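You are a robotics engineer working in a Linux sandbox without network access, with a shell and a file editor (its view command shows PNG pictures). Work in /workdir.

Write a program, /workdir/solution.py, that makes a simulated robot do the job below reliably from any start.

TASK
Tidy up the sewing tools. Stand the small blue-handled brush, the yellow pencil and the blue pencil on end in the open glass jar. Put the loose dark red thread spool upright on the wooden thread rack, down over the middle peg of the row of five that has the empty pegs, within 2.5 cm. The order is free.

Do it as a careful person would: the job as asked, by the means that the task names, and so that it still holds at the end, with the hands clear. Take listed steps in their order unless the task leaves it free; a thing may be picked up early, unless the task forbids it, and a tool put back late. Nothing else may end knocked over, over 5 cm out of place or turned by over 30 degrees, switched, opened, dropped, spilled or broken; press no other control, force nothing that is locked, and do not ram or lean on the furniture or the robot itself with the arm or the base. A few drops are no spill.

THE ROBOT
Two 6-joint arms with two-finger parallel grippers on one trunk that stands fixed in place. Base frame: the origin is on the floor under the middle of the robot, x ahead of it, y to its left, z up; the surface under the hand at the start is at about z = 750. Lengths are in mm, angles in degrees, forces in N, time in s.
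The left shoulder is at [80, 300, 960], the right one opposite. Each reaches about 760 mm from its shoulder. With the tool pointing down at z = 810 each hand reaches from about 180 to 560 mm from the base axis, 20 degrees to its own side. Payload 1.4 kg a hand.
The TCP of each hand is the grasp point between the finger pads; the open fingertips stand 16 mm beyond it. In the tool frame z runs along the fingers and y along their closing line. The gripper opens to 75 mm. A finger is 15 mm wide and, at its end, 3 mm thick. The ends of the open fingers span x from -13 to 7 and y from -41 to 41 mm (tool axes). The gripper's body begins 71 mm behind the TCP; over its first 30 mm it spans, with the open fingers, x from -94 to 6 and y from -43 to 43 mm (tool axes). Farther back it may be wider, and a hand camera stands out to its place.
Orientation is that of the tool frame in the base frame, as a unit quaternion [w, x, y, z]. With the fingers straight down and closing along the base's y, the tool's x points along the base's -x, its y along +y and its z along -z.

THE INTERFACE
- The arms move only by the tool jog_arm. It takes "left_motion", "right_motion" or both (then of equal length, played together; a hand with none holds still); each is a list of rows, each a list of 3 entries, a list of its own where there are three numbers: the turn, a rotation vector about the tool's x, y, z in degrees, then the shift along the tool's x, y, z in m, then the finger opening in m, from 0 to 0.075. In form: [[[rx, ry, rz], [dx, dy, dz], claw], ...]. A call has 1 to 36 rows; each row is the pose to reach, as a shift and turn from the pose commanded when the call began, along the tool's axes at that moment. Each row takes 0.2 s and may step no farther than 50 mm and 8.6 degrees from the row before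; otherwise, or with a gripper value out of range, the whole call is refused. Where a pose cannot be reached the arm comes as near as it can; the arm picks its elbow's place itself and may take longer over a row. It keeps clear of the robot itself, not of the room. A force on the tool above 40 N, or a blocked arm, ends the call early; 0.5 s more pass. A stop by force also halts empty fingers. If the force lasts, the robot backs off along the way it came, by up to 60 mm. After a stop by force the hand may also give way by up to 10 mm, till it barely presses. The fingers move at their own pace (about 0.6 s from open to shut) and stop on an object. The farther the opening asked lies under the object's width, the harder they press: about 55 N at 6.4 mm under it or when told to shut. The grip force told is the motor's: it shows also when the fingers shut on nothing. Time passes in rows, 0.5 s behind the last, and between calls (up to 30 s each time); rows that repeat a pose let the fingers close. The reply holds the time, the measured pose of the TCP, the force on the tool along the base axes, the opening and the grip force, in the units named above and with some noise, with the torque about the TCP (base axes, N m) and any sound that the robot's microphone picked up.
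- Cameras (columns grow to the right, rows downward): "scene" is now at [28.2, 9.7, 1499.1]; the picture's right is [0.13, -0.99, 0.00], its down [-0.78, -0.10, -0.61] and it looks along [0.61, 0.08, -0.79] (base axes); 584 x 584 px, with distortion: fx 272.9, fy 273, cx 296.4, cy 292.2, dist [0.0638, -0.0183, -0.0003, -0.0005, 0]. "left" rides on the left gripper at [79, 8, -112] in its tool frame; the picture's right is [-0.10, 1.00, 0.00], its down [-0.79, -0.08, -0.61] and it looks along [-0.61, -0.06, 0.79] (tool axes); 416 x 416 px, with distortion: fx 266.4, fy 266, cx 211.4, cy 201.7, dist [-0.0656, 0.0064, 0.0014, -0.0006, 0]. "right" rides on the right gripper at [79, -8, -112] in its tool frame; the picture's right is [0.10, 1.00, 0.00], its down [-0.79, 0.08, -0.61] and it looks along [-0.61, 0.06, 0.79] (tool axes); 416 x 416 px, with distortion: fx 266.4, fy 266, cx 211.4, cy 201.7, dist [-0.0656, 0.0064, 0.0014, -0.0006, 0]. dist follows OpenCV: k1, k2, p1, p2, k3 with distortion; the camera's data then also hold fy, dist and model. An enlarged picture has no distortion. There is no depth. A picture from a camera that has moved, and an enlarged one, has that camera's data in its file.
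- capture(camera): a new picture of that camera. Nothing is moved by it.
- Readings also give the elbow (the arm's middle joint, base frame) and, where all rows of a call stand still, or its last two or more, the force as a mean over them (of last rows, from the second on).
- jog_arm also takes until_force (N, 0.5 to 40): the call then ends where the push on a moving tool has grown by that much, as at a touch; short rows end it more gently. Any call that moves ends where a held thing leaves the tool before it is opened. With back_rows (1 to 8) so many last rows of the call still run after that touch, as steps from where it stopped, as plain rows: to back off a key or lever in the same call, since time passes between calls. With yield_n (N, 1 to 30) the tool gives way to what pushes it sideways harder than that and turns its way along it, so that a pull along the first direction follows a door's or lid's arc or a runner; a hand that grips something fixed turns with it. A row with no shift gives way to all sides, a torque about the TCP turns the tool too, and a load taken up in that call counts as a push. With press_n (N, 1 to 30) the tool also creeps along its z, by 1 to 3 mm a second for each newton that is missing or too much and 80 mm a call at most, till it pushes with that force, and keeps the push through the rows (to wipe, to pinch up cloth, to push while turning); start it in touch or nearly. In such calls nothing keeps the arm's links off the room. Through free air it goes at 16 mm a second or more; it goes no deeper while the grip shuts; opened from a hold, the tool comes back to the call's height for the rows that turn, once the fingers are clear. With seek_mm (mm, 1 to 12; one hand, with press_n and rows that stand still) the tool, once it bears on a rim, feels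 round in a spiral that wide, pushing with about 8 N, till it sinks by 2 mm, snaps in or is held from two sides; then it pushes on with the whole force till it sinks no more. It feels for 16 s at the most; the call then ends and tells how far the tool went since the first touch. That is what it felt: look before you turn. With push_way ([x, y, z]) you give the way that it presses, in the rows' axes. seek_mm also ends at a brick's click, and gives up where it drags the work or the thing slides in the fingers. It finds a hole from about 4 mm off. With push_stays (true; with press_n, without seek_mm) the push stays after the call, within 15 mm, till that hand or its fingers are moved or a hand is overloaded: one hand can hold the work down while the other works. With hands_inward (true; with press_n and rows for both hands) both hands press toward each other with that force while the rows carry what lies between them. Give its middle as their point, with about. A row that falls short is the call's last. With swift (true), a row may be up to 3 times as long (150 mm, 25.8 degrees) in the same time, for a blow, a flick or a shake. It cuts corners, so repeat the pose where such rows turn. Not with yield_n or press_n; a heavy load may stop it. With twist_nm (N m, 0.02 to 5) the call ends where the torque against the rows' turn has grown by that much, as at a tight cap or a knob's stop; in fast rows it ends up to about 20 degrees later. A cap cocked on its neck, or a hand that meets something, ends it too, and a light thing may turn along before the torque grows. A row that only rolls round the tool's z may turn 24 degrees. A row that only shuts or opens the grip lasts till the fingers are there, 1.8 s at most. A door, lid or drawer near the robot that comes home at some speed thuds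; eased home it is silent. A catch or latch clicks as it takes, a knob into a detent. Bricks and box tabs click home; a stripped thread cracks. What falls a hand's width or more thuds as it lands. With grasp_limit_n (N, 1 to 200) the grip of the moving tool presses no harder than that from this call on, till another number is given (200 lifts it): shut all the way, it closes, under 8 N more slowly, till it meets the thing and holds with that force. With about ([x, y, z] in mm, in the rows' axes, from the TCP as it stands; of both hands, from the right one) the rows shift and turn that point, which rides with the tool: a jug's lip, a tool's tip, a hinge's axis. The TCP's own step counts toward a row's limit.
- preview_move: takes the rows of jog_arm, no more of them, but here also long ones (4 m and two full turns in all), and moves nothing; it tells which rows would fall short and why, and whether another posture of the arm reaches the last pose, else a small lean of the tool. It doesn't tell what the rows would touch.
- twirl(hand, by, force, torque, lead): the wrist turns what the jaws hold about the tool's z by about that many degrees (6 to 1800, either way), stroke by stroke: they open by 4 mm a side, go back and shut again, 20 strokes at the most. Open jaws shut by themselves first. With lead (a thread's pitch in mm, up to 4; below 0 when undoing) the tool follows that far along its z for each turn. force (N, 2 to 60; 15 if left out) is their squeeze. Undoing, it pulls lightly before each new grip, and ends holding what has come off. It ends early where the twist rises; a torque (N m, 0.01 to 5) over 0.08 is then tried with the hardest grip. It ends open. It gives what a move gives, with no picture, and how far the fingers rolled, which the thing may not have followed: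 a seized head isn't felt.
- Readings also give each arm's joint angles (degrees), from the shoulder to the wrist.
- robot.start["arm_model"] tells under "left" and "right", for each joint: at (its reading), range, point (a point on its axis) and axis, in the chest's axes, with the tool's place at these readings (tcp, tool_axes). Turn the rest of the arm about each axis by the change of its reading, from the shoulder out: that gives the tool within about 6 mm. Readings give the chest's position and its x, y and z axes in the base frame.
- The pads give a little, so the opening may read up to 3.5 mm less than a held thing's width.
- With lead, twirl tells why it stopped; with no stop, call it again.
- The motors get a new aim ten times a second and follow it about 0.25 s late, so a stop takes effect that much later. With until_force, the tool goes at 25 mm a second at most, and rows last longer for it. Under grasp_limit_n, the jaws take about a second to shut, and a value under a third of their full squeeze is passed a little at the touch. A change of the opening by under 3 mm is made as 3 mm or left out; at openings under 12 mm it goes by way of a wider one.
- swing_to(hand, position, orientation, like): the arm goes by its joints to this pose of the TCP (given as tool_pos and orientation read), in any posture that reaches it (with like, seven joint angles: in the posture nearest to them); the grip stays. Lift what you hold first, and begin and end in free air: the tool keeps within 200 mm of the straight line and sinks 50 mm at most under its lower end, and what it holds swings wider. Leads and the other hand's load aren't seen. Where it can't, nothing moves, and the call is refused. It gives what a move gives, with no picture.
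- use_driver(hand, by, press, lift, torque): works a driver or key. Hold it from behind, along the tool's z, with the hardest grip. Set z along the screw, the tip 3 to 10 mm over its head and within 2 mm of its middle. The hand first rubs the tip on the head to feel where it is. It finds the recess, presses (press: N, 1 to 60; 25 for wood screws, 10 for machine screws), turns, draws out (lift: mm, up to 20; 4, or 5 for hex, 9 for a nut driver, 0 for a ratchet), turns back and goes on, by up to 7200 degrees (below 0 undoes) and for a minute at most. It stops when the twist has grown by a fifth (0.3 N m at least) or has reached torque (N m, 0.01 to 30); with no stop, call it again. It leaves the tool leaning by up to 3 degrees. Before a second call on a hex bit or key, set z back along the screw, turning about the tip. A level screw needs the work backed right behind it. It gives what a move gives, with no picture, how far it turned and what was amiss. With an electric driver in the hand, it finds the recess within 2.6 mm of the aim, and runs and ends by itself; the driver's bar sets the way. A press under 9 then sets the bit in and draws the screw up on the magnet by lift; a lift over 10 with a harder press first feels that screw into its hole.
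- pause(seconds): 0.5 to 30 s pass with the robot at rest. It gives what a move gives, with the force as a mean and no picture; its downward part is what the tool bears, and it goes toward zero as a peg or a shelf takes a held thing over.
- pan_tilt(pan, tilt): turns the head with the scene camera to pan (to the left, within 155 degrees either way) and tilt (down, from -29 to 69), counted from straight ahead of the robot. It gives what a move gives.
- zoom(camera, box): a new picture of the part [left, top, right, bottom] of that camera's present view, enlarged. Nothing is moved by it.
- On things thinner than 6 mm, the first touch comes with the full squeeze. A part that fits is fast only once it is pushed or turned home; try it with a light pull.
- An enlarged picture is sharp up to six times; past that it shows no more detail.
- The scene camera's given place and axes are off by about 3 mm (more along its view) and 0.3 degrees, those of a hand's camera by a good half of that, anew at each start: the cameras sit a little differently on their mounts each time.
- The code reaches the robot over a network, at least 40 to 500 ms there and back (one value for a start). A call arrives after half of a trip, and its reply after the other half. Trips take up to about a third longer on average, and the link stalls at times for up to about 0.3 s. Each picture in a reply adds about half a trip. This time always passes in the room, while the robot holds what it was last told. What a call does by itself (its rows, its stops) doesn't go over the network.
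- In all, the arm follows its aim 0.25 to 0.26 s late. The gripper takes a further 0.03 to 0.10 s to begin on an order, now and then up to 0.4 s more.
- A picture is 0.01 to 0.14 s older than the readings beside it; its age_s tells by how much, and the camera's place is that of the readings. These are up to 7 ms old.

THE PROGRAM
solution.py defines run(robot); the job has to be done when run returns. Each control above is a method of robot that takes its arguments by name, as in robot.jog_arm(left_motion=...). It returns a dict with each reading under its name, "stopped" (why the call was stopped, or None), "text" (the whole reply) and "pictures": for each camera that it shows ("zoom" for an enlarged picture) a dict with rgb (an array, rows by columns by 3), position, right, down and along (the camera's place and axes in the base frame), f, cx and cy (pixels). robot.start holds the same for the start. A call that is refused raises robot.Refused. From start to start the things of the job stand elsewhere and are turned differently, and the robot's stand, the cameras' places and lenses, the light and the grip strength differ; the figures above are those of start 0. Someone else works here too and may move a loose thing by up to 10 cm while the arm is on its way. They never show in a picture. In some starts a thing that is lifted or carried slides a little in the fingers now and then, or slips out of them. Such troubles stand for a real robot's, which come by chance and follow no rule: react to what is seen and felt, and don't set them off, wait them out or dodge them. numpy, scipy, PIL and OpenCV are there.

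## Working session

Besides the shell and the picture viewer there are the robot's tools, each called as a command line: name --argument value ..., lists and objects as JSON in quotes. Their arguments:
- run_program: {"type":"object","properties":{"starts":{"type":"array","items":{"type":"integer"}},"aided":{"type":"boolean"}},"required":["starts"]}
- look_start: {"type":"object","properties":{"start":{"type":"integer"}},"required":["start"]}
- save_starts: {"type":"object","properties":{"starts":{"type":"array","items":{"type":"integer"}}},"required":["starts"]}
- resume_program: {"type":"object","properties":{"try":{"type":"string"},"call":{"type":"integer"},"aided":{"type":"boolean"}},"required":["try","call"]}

Start 0 reads:
clock: 0.0
left_tool_pos: [398.6, 300.6, 884.9]
left_orientation: [0.004, 0.003, 1.0, 0.002]
left_force: [-0.1, -0.7, -0.1]
left_moment: [-0.01, -0.01, 0.0]
left_opening: 75.2
left_gripper_force: 0.0
left_joint angles: [0.0, 26.7, 0.0, 93.2, 59.7, 90.2, -0.2]
left_elbow: [199.1, 299.8, 1195.8]
right_tool_pos: [396.9, -299.8, 884.5]
right_orientation: [0.0, -0.003, 1.0, -0.004]
right_force: [0.4, 0.2, -0.1]
right_moment: [0.02, -0.02, 0.02]
right_opening: 75.2
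right_gripper_force: 0.1
right_joint angles: [0.2, 26.8, 0.0, 93.3, 59.9, 90.4, -0.2]
right_elbow: [199.0, -299.1, 1196.1]
chest position: [-0.0, -0.2, 960.1]
chest axes: [[1.0, 0.0, 0.0], [0.0, 1.0, 0.0], [0.0, 0.0, 1.0]]
head pan, tilt: [7.5, 52.3]
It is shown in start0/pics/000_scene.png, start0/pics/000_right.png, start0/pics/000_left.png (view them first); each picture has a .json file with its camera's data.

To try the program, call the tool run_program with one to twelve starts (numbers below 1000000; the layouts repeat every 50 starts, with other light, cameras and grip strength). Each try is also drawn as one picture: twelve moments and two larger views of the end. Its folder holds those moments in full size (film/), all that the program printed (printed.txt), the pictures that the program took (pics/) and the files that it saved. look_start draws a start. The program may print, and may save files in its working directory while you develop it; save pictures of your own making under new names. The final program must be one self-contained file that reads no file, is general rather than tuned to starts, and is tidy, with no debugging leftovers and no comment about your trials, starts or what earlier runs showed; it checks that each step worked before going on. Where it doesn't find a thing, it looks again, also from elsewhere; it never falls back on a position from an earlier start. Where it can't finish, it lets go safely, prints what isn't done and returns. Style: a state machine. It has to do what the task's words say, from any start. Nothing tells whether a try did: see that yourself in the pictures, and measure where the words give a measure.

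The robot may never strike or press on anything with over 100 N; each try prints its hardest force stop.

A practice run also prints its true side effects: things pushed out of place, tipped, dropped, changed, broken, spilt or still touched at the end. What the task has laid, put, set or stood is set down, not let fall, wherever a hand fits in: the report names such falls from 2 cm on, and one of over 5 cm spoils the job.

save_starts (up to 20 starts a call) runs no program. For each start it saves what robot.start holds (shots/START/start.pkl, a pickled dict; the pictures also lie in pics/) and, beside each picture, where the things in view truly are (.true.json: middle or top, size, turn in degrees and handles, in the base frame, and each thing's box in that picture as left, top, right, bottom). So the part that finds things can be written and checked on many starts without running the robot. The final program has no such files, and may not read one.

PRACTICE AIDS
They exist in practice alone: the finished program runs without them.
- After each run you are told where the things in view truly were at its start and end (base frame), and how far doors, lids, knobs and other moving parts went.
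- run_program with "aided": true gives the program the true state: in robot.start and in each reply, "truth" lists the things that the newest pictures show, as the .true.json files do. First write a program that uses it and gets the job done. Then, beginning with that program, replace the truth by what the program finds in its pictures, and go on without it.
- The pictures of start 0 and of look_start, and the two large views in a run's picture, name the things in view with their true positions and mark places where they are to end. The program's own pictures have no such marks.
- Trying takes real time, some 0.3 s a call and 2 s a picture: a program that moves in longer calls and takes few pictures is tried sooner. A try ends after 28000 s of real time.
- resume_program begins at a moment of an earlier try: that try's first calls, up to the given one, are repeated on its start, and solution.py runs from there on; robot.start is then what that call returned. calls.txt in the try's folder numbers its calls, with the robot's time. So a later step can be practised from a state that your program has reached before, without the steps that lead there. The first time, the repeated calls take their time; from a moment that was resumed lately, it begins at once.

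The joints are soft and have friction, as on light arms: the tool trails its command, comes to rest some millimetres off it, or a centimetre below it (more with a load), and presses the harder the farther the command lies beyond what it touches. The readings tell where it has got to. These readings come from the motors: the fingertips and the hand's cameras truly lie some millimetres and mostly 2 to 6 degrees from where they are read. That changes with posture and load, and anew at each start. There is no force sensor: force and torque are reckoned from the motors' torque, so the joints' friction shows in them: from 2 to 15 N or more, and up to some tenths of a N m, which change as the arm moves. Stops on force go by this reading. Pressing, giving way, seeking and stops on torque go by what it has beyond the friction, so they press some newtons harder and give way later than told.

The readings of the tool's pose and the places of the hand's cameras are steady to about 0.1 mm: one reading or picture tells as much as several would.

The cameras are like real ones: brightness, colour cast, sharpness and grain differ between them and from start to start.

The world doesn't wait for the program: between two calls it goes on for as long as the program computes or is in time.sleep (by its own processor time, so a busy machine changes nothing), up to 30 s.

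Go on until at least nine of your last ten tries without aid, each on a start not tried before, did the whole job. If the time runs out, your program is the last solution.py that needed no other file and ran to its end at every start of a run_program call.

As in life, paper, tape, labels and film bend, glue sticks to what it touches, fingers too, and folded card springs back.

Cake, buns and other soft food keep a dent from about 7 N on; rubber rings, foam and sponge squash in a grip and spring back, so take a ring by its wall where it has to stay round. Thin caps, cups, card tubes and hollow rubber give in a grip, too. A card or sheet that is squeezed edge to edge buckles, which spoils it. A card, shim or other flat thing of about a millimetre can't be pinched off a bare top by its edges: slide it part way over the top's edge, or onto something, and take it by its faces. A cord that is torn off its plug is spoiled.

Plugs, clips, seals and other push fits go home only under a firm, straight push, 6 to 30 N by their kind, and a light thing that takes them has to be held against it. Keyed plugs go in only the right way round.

```bash
cd /workdir; ls -laR . | head -50; cat start0/pics/*.json; nproc; free -g; python3 -c "import cv2, scipy, numpy; print(cv2.__version__, scipy.__version__, numpy.__version__)"; pip list 2>/dev/null
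```

```text
.:
total 16
drwxr-xr-x  4 agent agent 4096 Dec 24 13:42 .
drwxr-xr-x 22 root  root  4096 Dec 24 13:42 ..
drwxr-xr-x  2 agent agent 4096 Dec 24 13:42 pics
drwxr-xr-x  3 agent agent 4096 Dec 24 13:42 start0

./pics:
total 8
drwxr-xr-x 2 agent agent 4096 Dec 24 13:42 .
drwxr-xr-x 4 agent agent 4096 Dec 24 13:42 ..

./start0:
total 12
drwxr-xr-x 3 agent agent 4096 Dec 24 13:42 .
drwxr-xr-x 4 agent agent 4096 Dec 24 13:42 ..
drwxr-xr-x 2 agent agent 4096 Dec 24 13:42 pics

./start0/pics:
total 1008
drwxr-xr-x 2 agent agent   4096 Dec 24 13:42 .
drwxr-xr-x 3 agent agent   4096 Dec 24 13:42 ..
-rw-r--r-- 1 agent agent    272 Jan  1  1970 000_left.json
-rw-r--r-- 1 agent agent 229596 Jan  1  1970 000_left.png
-rw-r--r-- 1 agent agent    274 Jan  1  1970 000_right.json
-rw-r--r-- 1 agent agent 234592 Jan  1  1970 000_right.png
-rw-r--r-- 1 agent agent    273 Jan  1  1970 000_scene.json
-rw-r--r-- 1 agent agent 539634 Jan  1  1970 000_scene.png
{"position": [318.4, 308.6, 996.6], "right": [0.1009, 0.9949, 0.004], "down": [0.782, -0.0817, 0.6178], "along": [0.615, -0.0592, -0.7863], "f": 266.4, "cx": 211.4, "cy": 201.7, "fy": 266.0, "dist": [-0.0656, 0.0064, 0.0014, -0.0006, 0], "model": "radial", "age_s": 0.023}{"position": [317.7, -307.8, 996.0], "right": [-0.1065, 0.9943, -0.0079], "down": [0.7859, 0.089, 0.6119], "along": [0.6091, 0.059, -0.7909], "f": 266.4, "cx": 211.4, "cy": 201.7, "fy": 266.0, "dist": [-0.0656, 0.0064, 0.0014, -0.0006, 0], "model": "radial", "age_s": 0.039}{"position": [28.2, 9.7, 1499.1], "right": [0.1299, -0.9915, 0.0], "down": [-0.7847, -0.1028, -0.6112], "along": [0.6061, 0.0794, -0.7914], "f": 272.9, "cx": 296.4, "cy": 292.2, "fy": 273.0, "dist": [0.0638, -0.0183, -0.0003, -0.0005, 0], "model": "radial", "age_s": 0.024}2
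               total        used        free      shared  buff/cache   available
Mem:               3           0           3           0           0           3
Swap:              0           0           0
4.12.0 1.16.1 2.3.5
```

View /workdir/start0/pics/000_scene.png

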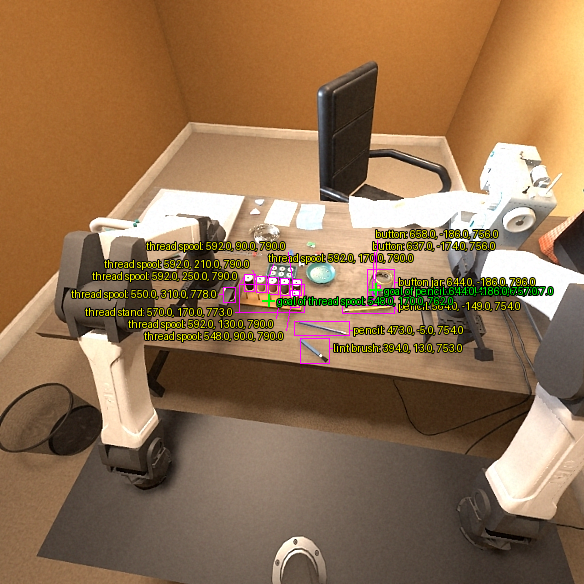

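View /workdir/start0/pics/000_right.png

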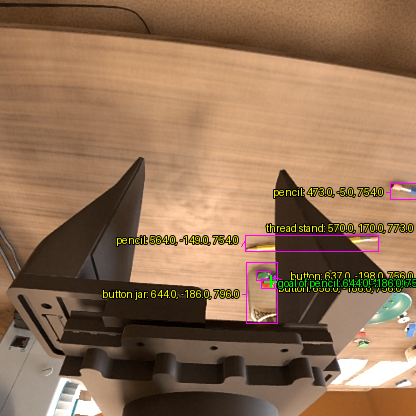

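View /workdir/start0/pics/000_left.png

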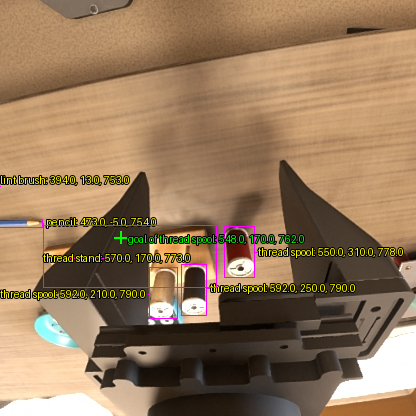

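save_starts --starts '[0,1,2,3,4,5,6,7,8,9,10,11,12,13,14,15,16,17,18,19]'

```text
shots/0: start.pkl, pics/000_scene.true.json, pics/000_right.true.json, pics/000_left.true.json
shots/1: start.pkl, pics/000_scene.true.json, pics/000_right.true.json, pics/000_left.true.json
shots/2: start.pkl, pics/000_scene.true.json, pics/000_right.true.json, pics/000_left.true.json
shots/3: start.pkl, pics/000_scene.true.json, pics/000_right.true.json, pics/000_left.true.json
shots/4: start.pkl, pics/000_scene.true.json, pics/000_right.true.json, pics/000_left.true.json
shots/5: start.pkl, pics/000_scene.true.json, pics/000_right.true.json, pics/000_left.true.json
shots/6: start.pkl, pics/000_scene.true.json, pics/000_right.true.json, pics/000_left.true.json
shots/7: start.pkl, pics/000_scene.true.json, pics/000_right.true.json, pics/000_left.true.json
shots/8: start.pkl, pics/000_scene.true.json, pics/000_right.true.json, pics/000_left.true.json
shots/9: start.pkl, pics/000_scene.true.json, pics/000_right.true.json, pics/000_left.true.json
shots/10: start.pkl, pics/000_scene.true.json, pics/000_right.true.json, pics/000_left.true.json
shots/11: start.pkl, pics/000_scene.true.json, pics/000_right.true.json, pics/000_left.true.json
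shots/12: start.pkl, pics/000_scene.true.json, pics/000_right.true.json, pics/000_left.true.json
shots/13: start.pkl, pics/000_scene.true.json, pics/000_right.true.json, pics/000_left.true.json
shots/14: start.pkl, pics/000_scene.true.json, pics/000_right.true.json, pics/000_left.true.json
shots/15: start.pkl, pics/000_scene.true.json, pics/000_right.true.json, pics/000_left.true.json
shots/16: start.pkl, pics/000_scene.true.json, pics/000_right.true.json, pics/000_left.true.json
shots/17: start.pkl, pics/000_scene.true.json, pics/000_right.true.json, pics/000_left.true.json
shots/18: start.pkl, pics/000_scene.true.json, pics/000_right.true.json, pics/000_left.true.json
shots/19: start.pkl, pics/000_scene.true.json, pics/000_right.true.json, pics/000_left.true.json
```

look_start --start 1

```text
clock: 0.0
left_tool_pos: [305.5, 300.5, 1032.0]
left_orientation: [-0.001, 0.004, 1.0, 0.005]
left_force: [0.2, 0.2, 0.0]
left_moment: [0.0, 0.04, 0.01]
left_opening: 74.9
left_gripper_force: 0.0
left_joint angles: [0.3, 4.9, 0.0, 87.6, 87.6, 90.6, -0.2]
left_elbow: [102.0, 300.0, 1223.2]
right_tool_pos: [282.0, -176.4, 1033.3]
right_orientation: [0.0, -0.002, 1.0, 0.003]
right_force: [-0.5, 0.9, 0.5]
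right_moment: [-0.01, 0.01, 0.02]
right_opening: 74.9
right_gripper_force: 0.1
right_joint angles: [24.8, 5.6, 0.0, 86.5, 87.7, 89.7, 24.6]
right_elbow: [102.0, -281.2, 1223.2]
chest position: [0.1, -0.0, 960.1]
chest axes: [[1.0, 0.0, 0.0], [0.0, 1.0, 0.0], [0.0, 0.0, 1.0]]
head pan, tilt: [1.2, 54.7]
pictures: runs/002_start1/pics/000_scene.png, runs/002_start1/pics/000_right.png, runs/002_start1/pics/000_left.png
```

save_starts --starts '[20,21,22,23,24,25,26,27,28,29]'

```text
shots/20: start.pkl, pics/000_scene.true.json, pics/000_right.true.json, pics/000_left.true.json
shots/21: start.pkl, pics/000_scene.true.json, pics/000_right.true.json, pics/000_left.true.json
shots/22: start.pkl, pics/000_scene.true.json, pics/000_right.true.json, pics/000_left.true.json
shots/23: start.pkl, pics/000_scene.true.json, pics/000_right.true.json, pics/000_left.true.json
shots/24: start.pkl, pics/000_scene.true.json, pics/000_right.true.json, pics/000_left.true.json
shots/25: start.pkl, pics/000_scene.true.json, pics/000_right.true.json, pics/000_left.true.json
shots/26: start.pkl, pics/000_scene.true.json, pics/000_right.true.json, pics/000_left.true.json
shots/27: start.pkl, pics/000_scene.true.json, pics/000_right.true.json, pics/000_left.true.json
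shots/28: start.pkl, pics/000_scene.true.json, pics/000_right.true.json, pics/000_left.true.json
shots/29: start.pkl, pics/000_scene.true.json, pics/000_right.true.json, pics/000_left.true.json
```

```bash
cd /workdir; ls shots/0 shots/0/pics; cat shots/0/pics/000_scene.true.json; python3 -c "
import pickle
d=pickle.load(open('shots/0/start.pkl','rb'))
for k,v in d.items():
    if k=='pictures':
        for c,p in v.items(): print(c,{a:(b if a!='rgb' else b.shape) for a,b in p.items()})
    else: print(k,repr(v))
"
```

```text
shots/0:
pics
start.pkl

shots/0/pics:
000_left.json
000_left.png
000_left.true.json
000_right.json
000_right.png
000_right.true.json
000_scene.json
000_scene.png
000_scene.true.json
{"time_s": 0.0, "things": [{"name": "lint brush", "centre": [394.0, 13.0, 753.0], "size": [102.0, 10.0, 7.0], "yaw": -124.0, "tilt": 0, "foot_top_z": [750.0, 757.0], "box": [300, 338, 329, 363]}, {"name": "button jar", "centre": [644.0, -186.0, 796.0], "size": [72.0, 72.0, 93.0], "yaw": 91.0, "tilt": 0, "foot_top_z": [750.0, 843.0], "box": [367, 269, 394, 299]}, {"name": "pencil", "centre": [473.0, -5.0, 754.0], "size": [172.0, 8.0, 8.0], "yaw": 82.0, "tilt": 0, "foot_top_z": [750.0, 758.0], "box": [294, 321, 349, 335]}, {"name": "pencil", "centre": [564.0, -149.0, 754.0], "size": [172.0, 8.0, 8.0], "yaw": -76.0, "tilt": 0, "foot_top_z": [750.0, 758.0], "box": [342, 305, 394, 313]}, {"name": "thread spool", "centre": [550.0, 310.0, 778.0], "size": [29.0, 29.0, 56.0], "yaw": 90.0, "tilt": 0, "foot_top_z": [750.0, 806.0], "box": [223, 287, 235, 302]}, {"name": "free thread peg", "top": [548.0, 170.0, 762.0], "size": [32.0, 32.0], "yaw": -90.0}, {"name": "thread spool", "centre": [592.0, 250.0, 790.0], "size": [29.0, 29.0, 56.0], "yaw": 129.0, "tilt": 0, "foot_top_z": [762.0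, 818.0], "box": [244, 274, 254, 291]}, {"name": "thread spool", "centre": [592.0, 210.0, 790.0], "size": [29.0, 29.0, 56.0], "yaw": 46.0, "tilt": 0, "foot_top_z": [762.0, 818.0], "box": [256, 276, 266, 292]}, {"name": "thread stand", "centre": [570.0, 170.0, 773.0], "size": [210.0, 90.0, 47.0], "yaw": -90.0, "tilt": 0, "foot_top_z": [750.0, 797.0], "box": [239, 284, 304, 312]}, {"name": "thread spool", "centre": [592.0, 170.0, 790.0], "size": [29.0, 29.0, 56.0], "yaw": -161.0, "tilt": 0, "foot_top_z": [762.0, 818.0], "box": [268, 277, 278, 294]}, {"name": "thread spool", "centre": [592.0, 130.0, 790.0], "size": [29.0, 29.0, 56.0], "yaw": -27.0, "tilt": 0, "foot_top_z": [762.0, 818.0], "box": [280, 278, 289, 295]}, {"name": "thread spool", "centre": [548.0, 90.0, 790.0], "size": [29.0, 29.0, 56.0], "yaw": -61.0, "tilt": 0, "foot_top_z": [762.0, 818.0], "box": [290, 290, 299, 307]}, {"name": "button", "centre": [637.0, -198.0, 756.0], "size": [19.0, 19.0, 3.0], "yaw": 85.0, "tilt": 0, "foot_top_z": [754.0, 757.0]}, {"name": "button", "centre": [637.0, -174.0, 756.0], "size": [19.0, 19.0, 3.0], "yaw": 89.0, "tilt": 0, "foot_top_z": [754.0, 757.0], "box": [372, 290, 377, 295]}, {"name": "thread spool", "centre": [592.0, 90.0, 790.0], "size": [29.0, 29.0, 56.0], "yaw": -136.0, "tilt": 0, "foot_top_z": [762.0, 818.0], "box": [292, 279, 301, 295]}, {"name": "button", "centre": [658.0, -186.0, 756.0], "size": [19.0, 19.0, 3.0], "yaw": 35.0, "tilt": 0, "foot_top_z": [754.0, 757.0], "box": [375, 285, 380, 290]}]}stopped None
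text 'clock: 0.0\nleft_tool_pos: [398.6, 300.6, 884.9]\nleft_orientation: [0.004, 0.003, 1.0, 0.002]\nleft_force: [-0.1, -0.7, -0.1]\nleft_moment: [-0.01, -0.01, 0.0]\nleft_opening: 75.2\nleft_gripper_force: 0.0\nleft_joint angles: [0.0, 26.7, 0.0, 93.2, 59.7, 90.2, -0.2]\nleft_elbow: [199.1, 299.8, 1195.8]\nright_tool_pos: [396.9, -299.8, 884.5]\nright_orientation: [0.0, -0.003, 1.0, -0.004]\nright_force: [0.4, 0.2, -0.1]\nright_moment: [0.02, -0.02, 0.02]\nright_opening: 75.2\nright_gripper_force: 0.1\nright_joint angles: [0.2, 26.8, 0.0, 93.3, 59.9, 90.4, -0.2]\nright_elbow: [199.0, -299.1, 1196.1]\nchest position: [-0.0, -0.2, 960.1]\nchest axes: [[1.0, 0.0, 0.0], [0.0, 1.0, 0.0], [0.0, 0.0, 1.0]]\nhead pan, tilt: [7.5, 52.3]'
clock 0.0
left_tool_pos [398.6, 300.6, 884.9]
left_orientation [0.004, 0.003, 1.0, 0.002]
left_force [-0.1, -0.7, -0.1]
left_moment [-0.01, -0.01, 0.0]
left_opening 75.2
left_gripper_force 0.0
left_joint angles [0.0, 26.7, 0.0, 93.2, 59.7, 90.2, -0.2]
left_elbow [199.1, 299.8, 1195.8]
right_tool_pos [396.9, -299.8, 884.5]
right_orientation [0.0, -0.003, 1.0, -0.004]
right_force [0.4, 0.2, -0.1]
right_moment [0.02, -0.02, 0.02]
right_opening 75.2
right_gripper_force 0.1
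right_joint angles [0.2, 26.8, 0.0, 93.3, 59.9, 90.4, -0.2]
right_elbow [199.0, -299.1, 1196.1]
chest position [-0.0, -0.2, 960.1]
chest axes [[1.0, 0.0, 0.0], [0.0, 1.0, 0.0], [0.0, 0.0, 1.0]]
head pan, tilt [7.5, 52.3]
scene {'position': array([  28.2,    9.7, 1499.1]), 'right': array([ 0.1299, -0.9915,  0.    ]), 'down': array([-0.7847, -0.1028, -0.6112]), 'along': array([ 0.6061,  0.0794, -0.7914]), 'f': 272.9, 'cx': 296.4, 'cy': 292.2, 'fy': 273.0, 'dist': array([ 0.0638, -0.0183, -0.0003, -0.0005,  0.    ]), 'model': 'radial', 'age_s': 0.024, 'rgb': (584, 584, 3)}
right {'position': array([ 317.7, -307.8,  996. ]), 'right': array([-0.1065,  0.9943, -0.0079]), 'down': array([0.7859, 0.089 , 0.6119]), 'along': array([ 0.6091,  0.059 , -0.7909]), 'f': 266.4, 'cx': 211.4, 'cy': 201.7, 'fy': 266.0, 'dist': array([-0.0656,  0.0064,  0.0014, -0.0006,  0.    ]), 'model': 'radial', 'age_s': 0.039, 'rgb': (416, 416, 3)}
left {'position': array([318.4, 308.6, 996.6]), 'right': array([0.1009, 0.9949, 0.004 ]), 'down': array([ 0.782 , -0.0817,  0.6178]), 'along': array([ 0.615 , -0.0592, -0.7863]), 'f': 266.4, 'cx': 211.4, 'cy': 201.7, 'fy': 266.0, 'dist': array([-0.0656,  0.0064,  0.0014, -0.0006,  0.    ]), 'model': 'radial', 'age_s': 0.023, 'rgb': (416, 416, 3)}
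arm_model {'left': {'at': [0.02, 26.73, 0.0, 93.21, 59.66, 90.17, -0.24], 'range': [[-148.0, 173.0], [-88.0, 118.0], [0.0, 0.0], [2.0, 175.0], [-88.0, 88.0], [2.0, 178.0], [-118.0, 118.0]], 'point': [[60.0, 300.0, -40.9], [80.0, 300.0, 0.0], [80.0, 300.0, 0.0], [198.7, 299.9, 235.8], [441.0, 299.8, 165.5], [481.0, 299.9, 91.8], [441.8, 300.0, 56.2]], 'axis': [[0.0, 0.0, -1.0], [0.0004, 1.0, 0.0], [0.0, 0.0, 0.0], [0.0004, 1.0, 0.0], [0.0004, 1.0, 0.0], [1.0, -0.0004, 0.0069], [-0.0069, -0.003, 1.0]], 'slides': [False, False, False, False, False, False, False], 'tcp': [398.7, 300.6, -75.1], 'tool_axes': [[-1.0, 0.0045, -0.0069], [0.0044, 1.0, 0.003], [0.0069, 0.003, -1.0]]}, 'right': {'at': [0.24, 26.79, 0.0, 93.31, 59.91, 90.44, -0.2], 'range': [[-148.0, 173.0], [-88.0, 118.0], [0.0, 0.0], [2.0, 175.0], [-88.0, 88.0], [2.0, 178.0], [-118.0, 118.0]], 'point': [[60.0, -300.0, -40.9], [80.0, -299.9, 0.0], [80.0, -299.9, 0.0], [199.0, -299.4, 235.7], [441.0, -298.4, 164.8], [480.5, -298.2, 90.8], [441.0, -298.7, 55.5]], 'axis': [[0.0, 0.0, 1.0], [-0.0042, 1.0, 0.0], [0.0, 0.0, 0.0], [-0.0042, 1.0, 0.0], [-0.0042, 1.0, 0.0], [-1.0, -0.0042, 0.0], [0.0, -0.0077, -1.0]], 'slides': [False, False, False, False, False, False, False], 'tcp': [397.0, -300.0, -75.5], 'tool_axes': [[-1.0, -0.0077, 0.0001], [-0.0077, 0.9999, -0.0077], [0.0, -0.0077, -1.0]]}}
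```

View /workdir/runs/002_start1/pics/000_scene.png

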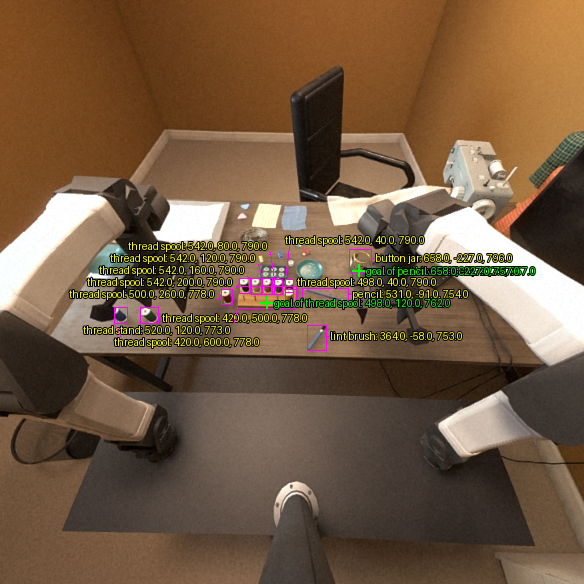

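```bash
cd /workdir; cat > tab.py <<'E'
import json,pickle,sys
for s in range(30):
    d=pickle.load(open(f'shots/{s}/start.pkl','rb'))
    th={}
    for c in ['scene','left','right']:
        for t in json.load(open(f'shots/{s}/pics/000_{c}.true.json'))['things']:
            th[(t['name'],tuple(t.get('centre',t.get('top'))))]=t
    print('== start',s,'L',d['left_tool_pos'],'R',d['right_tool_pos'],d['head pan, tilt'], 'chest',d['chest position'], d['pictures']['scene']['position'],d['pictures']['scene']['f'],d['pictures']['left']['f'])
    out=[]
    for (n,c),t in sorted(th.items()):
        if n=='button': continue
        if n=='thread spool' and c[2]>785 : 
            out.append(f'[{c[0]:.0f},{c[1]:.0f}]');continue
        print('   ',n,c,t['size'],t['yaw'],t.get('tilt'))
    print('    racked',' '.join(out))
E
python3 tab.py | head -230
```

```text
== start 0 L [398.6, 300.6, 884.9] R [396.9, -299.8, 884.5] [7.5, 52.3] chest [-0.0, -0.2, 960.1] [  28.2    9.7 1499.1] 272.9 266.4
    button jar (644.0, -186.0, 796.0) [72.0, 72.0, 93.0] 91.0 0
    free thread peg (548.0, 170.0, 762.0) [32.0, 32.0] -90.0 None
    lint brush (394.0, 13.0, 753.0) [102.0, 10.0, 7.0] -124.0 0
    pencil (473.0, -5.0, 754.0) [172.0, 8.0, 8.0] 82.0 0
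    pencil (564.0, -149.0, 754.0) [172.0, 8.0, 8.0] -76.0 0
    thread spool (550.0, 310.0, 778.0) [29.0, 29.0, 56.0] 90.0 0
    thread stand (570.0, 170.0, 773.0) [210.0, 90.0, 47.0] -90.0 0
    racked [548,90] [592,90] [592,130] [592,170] [592,210] [592,250]
== start 1 L [305.5, 300.5, 1032.0] R [282.0, -176.4, 1033.3] [1.2, 54.7] chest [0.1, -0.0, 960.1] [  26.3    1.6 1495.9] 244.2 266.4
    bobbin (618.0, 135.0, 760.0) [20.0, 20.0, 12.0] 90.0 0
    button jar (658.0, -227.0, 796.0) [72.0, 72.0, 93.0] 140.0 0
    free thread peg (498.0, 120.0, 762.0) [32.0, 32.0] -90.0 None
    lint brush (364.0, -58.0, 753.0) [102.0, 10.0, 7.0] -34.0 0
    pencil (531.0, -91.0, 754.0) [172.0, 8.0, 8.0] 71.0 0
    pencil (546.0, -291.0, 754.0) [172.0, 8.0, 8.0] 90.0 0
    thread spool (420.0, 500.0, 778.0) [29.0, 29.0, 56.0] 90.0 0
    thread spool (420.0, 600.0, 778.0) [29.0, 29.0, 56.0] 90.0 0
    thread spool (500.0, 260.0, 778.0) [29.0, 29.0, 56.0] 90.0 0
    thread stand (520.0, 120.0, 773.0) [210.0, 90.0, 47.0] -90.0 0
    racked [498,40] [542,40] [542,80] [542,120] [542,160] [542,200]
== start 2 L [306.5, 299.5, 1033.3] R [241.3, -126.4, 1034.3] [0.1, 60.9] chest [0.1, -0.1, 960.1] [1.9600e+01 2.0000e-01 1.4885e+03] 275.1 266.4
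    bobbin (618.0, 135.0, 760.0) [20.0, 20.0, 12.0] 90.0 0
    button jar (652.0, -204.0, 796.0) [72.0, 72.0, 93.0] 175.0 0
    free thread peg (498.0, 120.0, 762.0) [32.0, 32.0] -90.0 None
    lint brush (333.0, -77.0, 753.0) [102.0, 10.0, 7.0] 42.0 0
    pencil (416.0, 17.0, 754.0) [172.0, 8.0, 8.0] -106.0 0
    pencil (502.0, -355.0, 754.0) [172.0, 8.0, 8.0] -9.0 0
    thread spool (420.0, 500.0, 778.0) [29.0, 29.0, 56.0] 90.0 0
    thread spool (420.0, 600.0, 778.0) [29.0, 29.0, 56.0] 90.0 0
    thread spool (500.0, 260.0, 778.0) [29.0, 29.0, 56.0] 90.0 0
    thread stand (520.0, 120.0, 773.0) [210.0, 90.0, 47.0] -90.0 0
    racked [498,40] [542,40] [542,80] [542,120] [542,160] [542,200]
== start 3 L [394.2, 300.1, 890.9] R [397.9, -300.1, 884.3] [4.1, 54.1] chest [0.1, 0.1, 960.0] [  26.8    5.2 1496.7] 289.2 266.4
    bobbin (568.0, 185.0, 760.0) [20.0, 20.0, 12.0] 90.0 0
    button jar (549.0, -207.0, 796.0) [72.0, 72.0, 93.0] 86.0 0
    free thread peg (448.0, 170.0, 762.0) [32.0, 32.0] -90.0 None
    lint brush (360.0, 33.0, 753.0) [102.0, 10.0, 7.0] 139.0 0
    pencil (377.0, -34.0, 754.0) [172.0, 8.0, 8.0] 179.0 0
    pencil (443.0, -297.0, 754.0) [172.0, 8.0, 8.0] 13.0 0
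    thread spool (450.0, 310.0, 778.0) [29.0, 29.0, 56.0] 90.0 0
    thread stand (470.0, 170.0, 773.0) [210.0, 90.0, 47.0] -90.0 0
    racked [448,90] [492,130] [492,170] [492,210] [492,250]
== start 4 L [305.4, 300.2, 1032.4] R [239.3, -128.5, 1033.9] [-11.1, 51.8] chest [-0.1, -0.2, 960.1] [  27.9  -14.5 1499.7] 227.4 266.4
    button jar (588.0, -206.0, 796.0) [72.0, 72.0, 93.0] -12.0 0
    free thread peg (498.0, 120.0, 762.0) [32.0, 32.0] -90.0 None
    lint brush (348.0, -83.0, 753.0) [102.0, 10.0, 7.0] -76.0 0
    pencil (451.0, -161.0, 754.0) [172.0, 8.0, 8.0] 103.0 0
    pencil (489.0, -335.0, 754.0) [172.0, 8.0, 8.0] 119.0 0
    thread spool (420.0, 500.0, 778.0) [29.0, 29.0, 56.0] 90.0 0
    thread spool (420.0, 600.0, 778.0) [29.0, 29.0, 56.0] 90.0 0
    thread spool (500.0, 260.0, 778.0) [29.0, 29.0, 56.0] 90.0 0
    thread stand (520.0, 120.0, 773.0) [210.0, 90.0, 47.0] -90.0 0
    racked [498,40] [542,40] [542,80] [542,120] [542,160] [542,200]
== start 5 L [305.0, 300.2, 1033.1] R [280.1, -180.1, 1033.6] [-1.4, 55.5] chest [0.0, -0.1, 960.1] [  26.    -1.7 1494.4] 261.6 266.4
    button jar (657.0, -250.0, 796.0) [72.0, 72.0, 93.0] -39.0 0
    free thread peg (498.0, 70.0, 762.0) [32.0, 32.0] -90.0 None
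    lint brush (471.0, -95.0, 753.0) [102.0, 10.0, 7.0] 52.0 0
    pencil (395.0, -139.0, 754.0) [172.0, 8.0, 8.0] 82.0 0
    pencil (457.0, -308.0, 754.0) [172.0, 8.0, 8.0] 78.0 0
    thread spool (420.0, 450.0, 778.0) [29.0, 29.0, 56.0] 90.0 0
    thread spool (420.0, 550.0, 778.0) [29.0, 29.0, 56.0] 90.0 0
    thread spool (500.0, 210.0, 778.0) [29.0, 29.0, 56.0] 90.0 0
    thread stand (520.0, 70.0, 773.0) [210.0, 90.0, 47.0] -90.0 0
    racked [498,-10] [542,-10] [542,30] [542,70] [542,110] [542,150]
== start 6 L [305.2, 302.5, 1031.2] R [243.8, -119.1, 1033.0] [-2.2, 52.5] chest [0.0, -0.0, 960.0] [  28.5   -2.9 1498.9] 227.4 266.4
    bobbin (568.0, 155.0, 760.0) [20.0, 20.0, 12.0] 90.0 0
    bobbin (568.0, 185.0, 760.0) [20.0, 20.0, 12.0] 90.0 0
    button jar (552.0, -127.0, 796.0) [72.0, 72.0, 93.0] -48.0 0
    free thread peg (448.0, 170.0, 762.0) [32.0, 32.0] -90.0 None
    lint brush (370.0, -15.0, 753.0) [102.0, 10.0, 7.0] 85.0 0
    pencil (412.0, -37.0, 754.0) [172.0, 8.0, 8.0] -96.0 0
    pencil (502.0, -312.0, 754.0) [172.0, 8.0, 8.0] -24.0 0
    thread spool (370.0, 550.0, 778.0) [29.0, 29.0, 56.0] 90.0 0
    thread spool (450.0, 310.0, 778.0) [29.0, 29.0, 56.0] 90.0 0
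    thread stand (470.0, 170.0, 773.0) [210.0, 90.0, 47.0] -90.0 0
    racked [448,90] [492,90] [492,130] [492,170] [492,210] [492,250]
== start 7 L [396.9, 301.2, 884.8] R [396.3, -303.1, 884.4] [-2.7, 47.8] chest [-0.1, -0.0, 960.0] [  32.9   -3.6 1505.1] 224.3 266.4Traceback (most recent call last):
  File "/workdir/tab.py", line 14, in <module>
    print('   ',n,c,t['size'],t['yaw'],t.get('tilt'))
                    ~^^^^^^^^
KeyError: 'size'
```

```bash
cd /workdir; sed -i "s/t\['size'\],t\['yaw'\]/t.get('size'),t.get('yaw')/; s/if n=='button': continue/if n in('button','bobbin'): continue/" tab.py; python3 tab.py | sed -n '70,400p' | sed 's/\[172.0, 8.0, 8.0\]//; s/\[29.0, 29.0, 56.0\]//; s/\[72.0, 72.0, 93.0\]//; s/\[102.0, 10.0, 7.0\]//; s/\[210.0, 90.0, 47.0\]//; s/\.0//g' | grep -v "free thread" | grep -v racked | awk '/==/{printf "\n%s\n",$0;next}{printf "%s;",$0}' | tr -s ' '
```

```text
 thread spool (450, 310, 778) 90 0; thread stand (470, 170, 773) -90 0;
== start 7 L [396.9, 301.2, 884.8] R [396.3, -303.1, 884.4] [-2.7, 47.8] chest [-0.1, -0, 960] [ 32.9 -3.6 1505.1] 224.3 266.4
 bobbin box lid (631, 105, 772) None None None; button jar (587, -197, 796) -78 0; lint brush (356, -70, 753) 2 0; pencil (401, -34, 754) -174 0; pencil (443, -282, 754) -19 0; thread spool (420, 500, 778) 90 0; thread spool (500, 260, 778) 90 0; thread stand (520, 120, 773) -90 0;
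== start 8 L [398.2, 301.1, 885.8] R [398, -299.7, 884.7] [-3.8, 62.4] chest [0.1, -0, 960] [ 17.7 -4.3 1486.8] 271.2 266.4
 button jar (541, -202, 796) 171 0; lint brush (416, -163, 753) -37 0; pencil (383, -14, 754) 101 0; pencil (537, -287, 754) 9 0; thread spool (420, 550, 778) 90 0; thread spool (500, 310, 778) 90 0; thread stand (520, 170, 773) -90 0;
== start 9 L [394.3, 302.1, 889.3] R [398, -300, 884.4] [0.2, 54.2] chest [-0.1, -0, 959.9] [2.6900e+01 2000e-01 1.4966e+03] 290.2 266.4
 button jar (619, -180, 796) 111 0; lint brush (428, -51, 753) -88 0; pencil (484, 66, 754) -76 0; pencil (507, -213, 754) 68 0; thread spool (470, 500, 778) 90 0; thread spool (550, 260, 778) 90 0; thread stand (570, 120, 773) -90 0;
== start 10 L [393.5, 300.6, 887.5] R [397.4, -300.5, 884.5] [-0.5, 57.1] chest [-0, 0.1, 960] [ 2.390e+01 -600e-01 1.493e+03] 285.2 266.4
 button jar (720, -180, 796) 125 0; lint brush (389, -155, 753) -122 0; pencil (475, -23, 754) 166 0; pencil (543, -297, 754) -70 0; thread spool (470, 550, 778) 90 0; thread spool (550, 310, 778) 90 0; thread stand (570, 170, 773) -90 0;
== start 11 L [308.1, 297.8, 1033.4] R [297.9, -257.9, 1033.6] [-12.7, 62.4] chest [-0.1, 0.2, 960] [ 16.3 -14. 1486.8] 280.9 266.4
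 button jar (611, -240, 796) -92 0; lint brush (334, -174, 753) -55 0; pencil (471, -208, 754) -101 0; pencil (548, -370, 754) 20 0; thread spool (420, 450, 778) 90 0; thread spool (420, 550, 778) 90 0; thread spool (500, 210, 778) 90 0; thread stand (520, 70, 773) -90 0;
== start 12 L [306.4, 300.6, 1032] R [247.3, -116.9, 1033.4] [0.1, 56.4] chest [-0.2, 0, 960] [2.4600e+01 1000e-01 1.4938e+03] 227.3 266.4
 button jar (583, -136, 796) -108 0; lint brush (356, -111, 753) -50 0; pencil (471, -5, 754) 90 0; pencil (489, -286, 754) 106 0; thread spool (420, 550, 778) 90 0; thread spool (500, 310, 778) 90 0; thread stand (520, 170, 773) -90 0;
== start 13 L [305.6, 300.2, 1032.1] R [240.1, -128, 1033.4] [-3.2, 51.4] chest [-0.1, 0.1, 960] [ 29.6 -4.2 1500.2] 228.1 266.4
 button jar (561, -213, 796) 178 0; lint brush (519, -64, 753) 147 0; pencil (387, -105, 754) -98 0; pencil (497, -290, 754) -177 0; thread spool (420, 500, 778) 90 0; thread spool (420, 600, 778) 90 0; thread spool (500, 260, 778) 90 0; thread stand (520, 120, 773) -90 0;
== start 14 L [305.8, 299.8, 1032.7] R [245.6, -117.3, 1033.3] [0.4, 59] chest [0, 0, 959.9] [2.1800e+01 4000e-01 1.4908e+03] 225.3 266.4
 button jar (536, -132, 796) 86 0; lint brush (366, -84, 753) 95 0; pencil (471, -55, 754) 90 0; pencil (495, -341, 754) 99 0; thread spool (420, 500, 778) 90 0; thread spool (500, 260, 778) 90 0; thread stand (520, 120, 773) -90 0;
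== start 15 L [305.9, 298.9, 1032.8] R [283, -175.2, 1033.3] [-10.6, 65.6] chest [0, 0.1, 959.8] [ 12.9 -11. 1483.3] 228.9 266.4
 button jar (588, -221, 796) 88 0; lint brush (357, -102, 753) 166 0; pencil (471, -55, 754) 90 0; pencil (527, -274, 754) 94 0; thread spool (420, 500, 778) 90 0; thread spool (420, 600, 778) 90 0; thread spool (500, 260, 778) 90 0; thread stand (520, 120, 773) -90 0;
== start 16 L [303.3, 300.3, 1032.5] R [239.7, -482.6, 1035.9] [-10.4, 54.3] chest [-0.1, 0, 960.1] [ 25.6 -13.1 1496.4] 249.7 266.4
 button jar (650, -210, 796) 17 0; lint brush (493, -148, 753) -121 0; monitor (535, -780, 962) [180, 442, 425] 90 0; monitor power button (365, -745, 888) None None None; pencil (459, -61, 754) 2 0; pencil (540, -346, 754) -49 0; thread spool (420, 500, 778) 90 0; thread spool (420, 600, 778) 90 0; thread spool (500, 260, 778) 90 0; thread stand (520, 120, 773) -90 0;
== start 17 L [242.7, 123.7, 1032.7] R [396.1, -303, 884.4] [-2.2, 62.9] chest [-0, -0.1, 960] [ 17.3 -2.5 1486.3] 271.3 266.4
 button jar (566, -227, 796) 88 0; lint brush (406, -79, 753) -146 0; pencil (391, 55, 754) -41 0; pencil (500, -200, 754) -90 0; remote control (625, -490, 759) [42, 140, 17] -142 0; thread spool (500, 310, 778) 90 0; thread stand (520, 170, 773) -90 0;
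== start 18 L [305.8, 299.3, 1033.7] R [250.8, -120.7, 1035.8] [-13.5, 49.7] chest [0.1, 0.1, 960] [ 29.2 -18.1 1502.6] 226.7 266.4
 button jar (734, -210, 796) 2 0; lint brush (466, -84, 753) -85 0; pencil (508, -117, 754) -81 0; pencil (544, -279, 754) -153 0; thread spool (470, 500, 778) 90 0; thread spool (470, 600, 778) 90 0; thread spool (550, 260, 778) 90 0; thread stand (570, 120, 773) -90 0;
== start 19 L [308, 300, 1032.7] R [240.4, -482.4, 1031.4] [-6.4, 58.2] chest [0, 0.1, 960] [ 22.2 -7.6 1491.6] 246.4 266.4
 button jar (602, -154, 796) -57 0; lint brush (382, -113, 753) -31 0; monitor (535, -780, 962) [180, 442, 425] 90 0; pencil (473, -126, 754) 93 0; pencil (541, -342, 754) -153 0; thread spool (420, 500, 778) 90 0; thread spool (420, 600, 778) 90 0; thread spool (500, 260, 778) 90 0; thread stand (520, 120, 773) -90 0;
== start 20 L [306.8, 300.4, 1032.7] R [236.5, -138.1, 1033.7] [0.8, 48.8] chest [-0.1, -0, 960.1] [3.2100e+01 1.1000e+00 1.5037e+03] 230.9 266.4
 button jar (647, -167, 796) 1 0; lint brush (408, -62, 753) 117 0; pencil (471, -55, 754) 90 0; pencil (503, -301, 754) 24 0; thread spool (420, 500, 778) 90 0; thread spool (420, 600, 778) 90 0; thread spool (500, 260, 778) 90 0; thread stand (520, 120, 773) -90 0;
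== start 21 L [304.9, 300, 1032.5] R [285.5, -174.4, 1032.6] [-1.4, 61.3] chest [0, -0.1, 960.1] [ 19.2 -1.6 1488.1] 225.3 266.4
 button jar (629, -224, 796) 58 0; lint brush (364, -158, 753) -22 0; pencil (471, -105, 754) 90 0; pencil (549, -375, 754) -98 0; thread spool (420, 450, 778) 90 0; thread spool (420, 550, 778) 90 0; thread spool (500, 210, 778) 90 0; thread stand (520, 70, 773) -90 0;
== start 22 L [306.3, 297.6, 1031.8] R [245.8, -119.3, 1033] [-9.6, 54.6] chest [0.1, 0.1, 960] [ 25.6 -12.1 1496.2] 227.2 266.4
 button jar (678, -167, 796) -121 0; lint brush (415, -86, 753) 139 0; pencil (521, -55, 754) 90 0; thread spool (470, 500, 778) 90 0; thread spool (470, 600, 778) 90 0; thread spool (550, 260, 778) 90 0; thread stand (570, 120, 773) -90 0;
== start 23 L [244.6, 120.8, 1033.6] R [245.4, -117.1, 1033.7] [12.4, 57.8] chest [0, 0, 960.1] [ 21.6 14.8 1492.2] 226.8 266.4
 button jar (603, -222, 796) -13 0; lint brush (530, -43, 753) 66 0; pencil (379, -65, 754) 66 0; pencil (463, -195, 754) -12 0; thread spool (500, 310, 778) 90 0; thread stand (520, 170, 773) -90 0;
== start 24 L [306.7, 300.2, 1032.8] R [281.5, -180.3, 1033.7] [-9, 51.3] chest [-0.1, 0, 960.1] [ 28.8 -11.8 1500.4] 276.2 266.4
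 button jar (602, -225, 796) 58 0; lint brush (309, -122, 753) -139 0; pencil (380, -54, 754) -172 0; pencil (405, -288, 754) -23 0; thread spool (370, 500, 778) 90 0; thread spool (370, 600, 778) 90 0; thread spool (450, 260, 778) 90 0; thread stand (470, 120, 773) -90 0;
== start 25 L [305.7, 302.3, 1033.1] R [264.8, -201.6, 1033.8] [-10.1, 54.6] chest [-0, 0.1, 960] [ 25.5 -12.7 1496.2] 227.3 266.4
 button jar (614, -267, 796) -170 0; lint brush (368, -195, 753) 141 0; pencil (469, -174, 754) 94 0; pencil (513, -397, 754) 80 0; thread spool (420, 450, 778) 90 0; thread spool (420, 550, 778) 90 0; thread spool (500, 210, 778) 90 0; thread stand (520, 70, 773) -90 0;
== start 26 L [305.9, 300.2, 1033.5] R [235.5, -485.4, 1035.8] [-2.9, 46.4] chest [0.1, 0.1, 959.9] [ 34.1 -4. 1507.1] 239.2 266.4
 button jar (642, -197, 796) -10 0; lint brush (531, -145, 753) 7 0; monitor power button (415, -795, 888) None None None; pencil (479, -98, 754) 10 0; pencil (600, -301, 754) 28 0; thread spool (470, 450, 778) 90 0; thread spool (470, 550, 778) 90 0; thread spool (550, 210, 778) 90 0; thread stand (570, 70, 773) -90 0;
== start 27 L [241.7, 125, 1034] R [399.5, -302.2, 884.6] [-1.1, 47.3] chest [0.1, 0, 960.1] [ 3.3400e+01 -1.5000e+00 1.5058e+03] 250.5 266.4
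 button jar (635, -153, 796) 109 0; handwheel (728, -539, 976) None None None; lint brush (355, -66, 753) -81 0; loose pin (637, 6, 755) [41, 3, 4] -84 2; pencil (468, -73, 754) -101 0; pencil (527, -268, 754) -68 0; pin dish (645, 15, 759) [104, 101, 17] 90 0; remote control (625, -490, 759) [42, 140, 17] -142 0; thread stand (520, 170, 773) -90 0;
== start 28 L [306.3, 299.9, 1032.5] R [245.4, -479.9, 1030.3] [-1.9, 53.2] chest [-0.2, 0.1, 960] [ 27.9 -2.4 1498. ] 293.1 266.4
 button jar (578, -169, 796) 79 0; lint brush (445, -154, 753) 26 0; pencil (418, -45, 754) 154 0; pencil (522, -317, 754) -98 0; thread spool (470, 500, 778) 90 0; thread spool (470, 600, 778) 90 0; thread spool (550, 260, 778) 90 0; thread stand (570, 120, 773) -90 0;
== start 29 L [248.6, 115.3, 1032.5] R [247.8, -117.4, 1033.7] [-3.6, 57.8] chest [-0.2, 0.1, 960] [ 23. -4.3 1492.1] 294 266.4
 button jar (551, -182, 796) 9 0; lint brush (345, -105, 753) 20 0; pencil (363, 105, 754) 99 0; pencil (454, -322, 754) 169 0; thread spool (450, 310, 778) 90 0; thread stand (470, 170, 773) -90 0;
```

```bash
cd /workdir; cat > mont.py <<'E'
import pickle,cv2,numpy as np
ims=[]
for s in range(12):
    d=pickle.load(open(f'shots/{s}/start.pkl','rb'))
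    im=d['pictures']['scene']['rgb'][150:400,60:540]
    im=im.copy(); cv2.putText(im,str(s),(5,20),0,0.7,(255,255,0),2)
    ims.append(im)
M=np.vstack([np.hstack(ims[i:i+3]) for i in range(0,12,3)])
cv2.imwrite('m.png',M[...,::-1])
E
python3 mont.py
```

```text
(no output)
```

View /workdir/m.png

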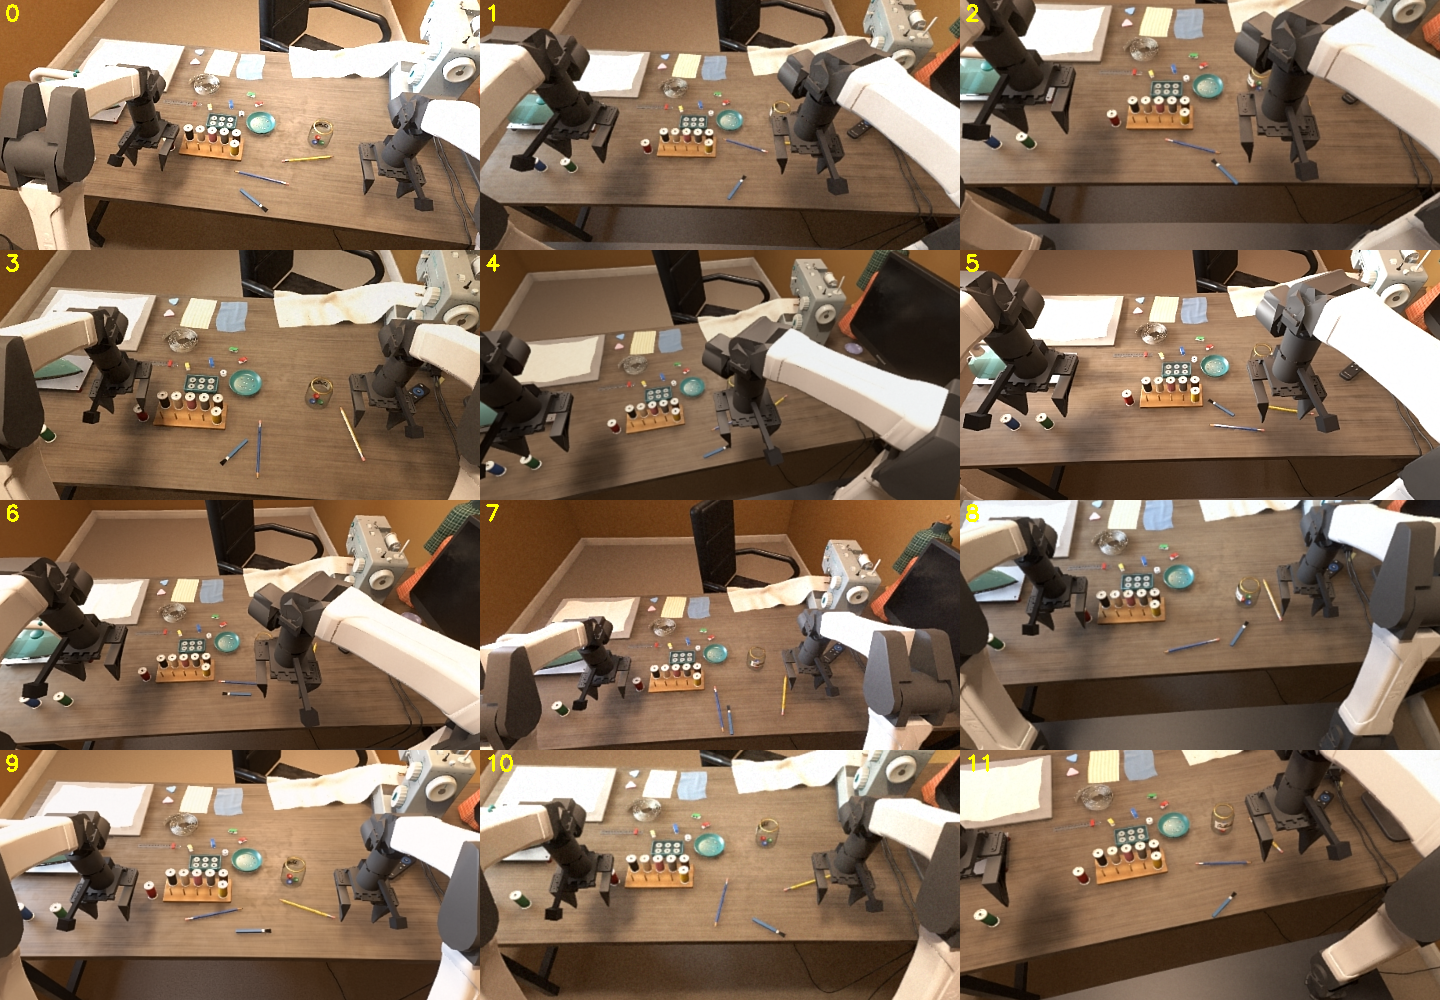

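```bash
mkdir -p /workdir/dev; cd /workdir; cat > solution.py <<'E'
import numpy as np, os
from scipy.spatial.transform import Rotation as Rot
def proj(c,P):
    d=np.array(P,float)-c['position']; x=d@c['right']/(d@c['along']); y=d@c['down']/(d@c['along'])
    k=c.get('dist',np.zeros(5)); r=x*x+y*y; s=1+k[0]*r+k[1]*r*r
    return c['cx']+c['f']*x*s, c['cy']+c['f']*y*s
def run(robot):
    print(os.getcwd(), os.listdir('.'), os.path.exists('/workdir/tab.py'))
    sc=robot.start['pictures']['scene']
    def z(P,h):
        u,v=proj(sc,P); r=robot.zoom(camera='scene',box=[int(u-h),int(v-h),int(u+h),int(v+h)])
        print({k:(v if k!='rgb' else v.shape) for k,v in r['pictures']['zoom'].items()}); return r
    r=z([644,-186,796],30); print(r['text'])
    z([570,170,780],48); z([440,0,754],48); z([400,-300,950],70)
    r=robot.jog_arm(right_motion=[[[0,0,0],[0,0,-0.02*i],0.04] for i in range(1,4)])
    print(r['text'], list(r['pictures']), r.keys())
    r=robot.preview_move(right_motion=[[[0,0,0],[-0.5,0,0],0.04]]); print(r['text'])
    q=Rot.from_matrix(Rot.from_euler('y',-60,degrees=True).as_matrix()@np.diag([-1,1,-1.])).as_quat()
    r=robot.swing_to(hand='right',position=[560,-186,930],orientation=[q[3],*q[:3]]); print(r['text'])
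    r=robot.capture(camera='right'); print(r['text'])
    z([500,-200,950],80)
    r=robot.swing_to(hand='left',position=[510,170,870],orientation=[0,0,1,0]); print(r['text'])
    r=robot.capture(camera='left')
    r=robot.zoom(camera='left',box=[110,100,310,300]);print({k:(v if k!='rgb' else v.shape) for k,v in r['pictures']['zoom'].items()})
    r=robot.pan_tilt(pan=0,tilt=55); print(r['text'], list(r['pictures']))
    r=robot.pause(seconds=1); print(r['text'])
E
```

```text
(no output)
```

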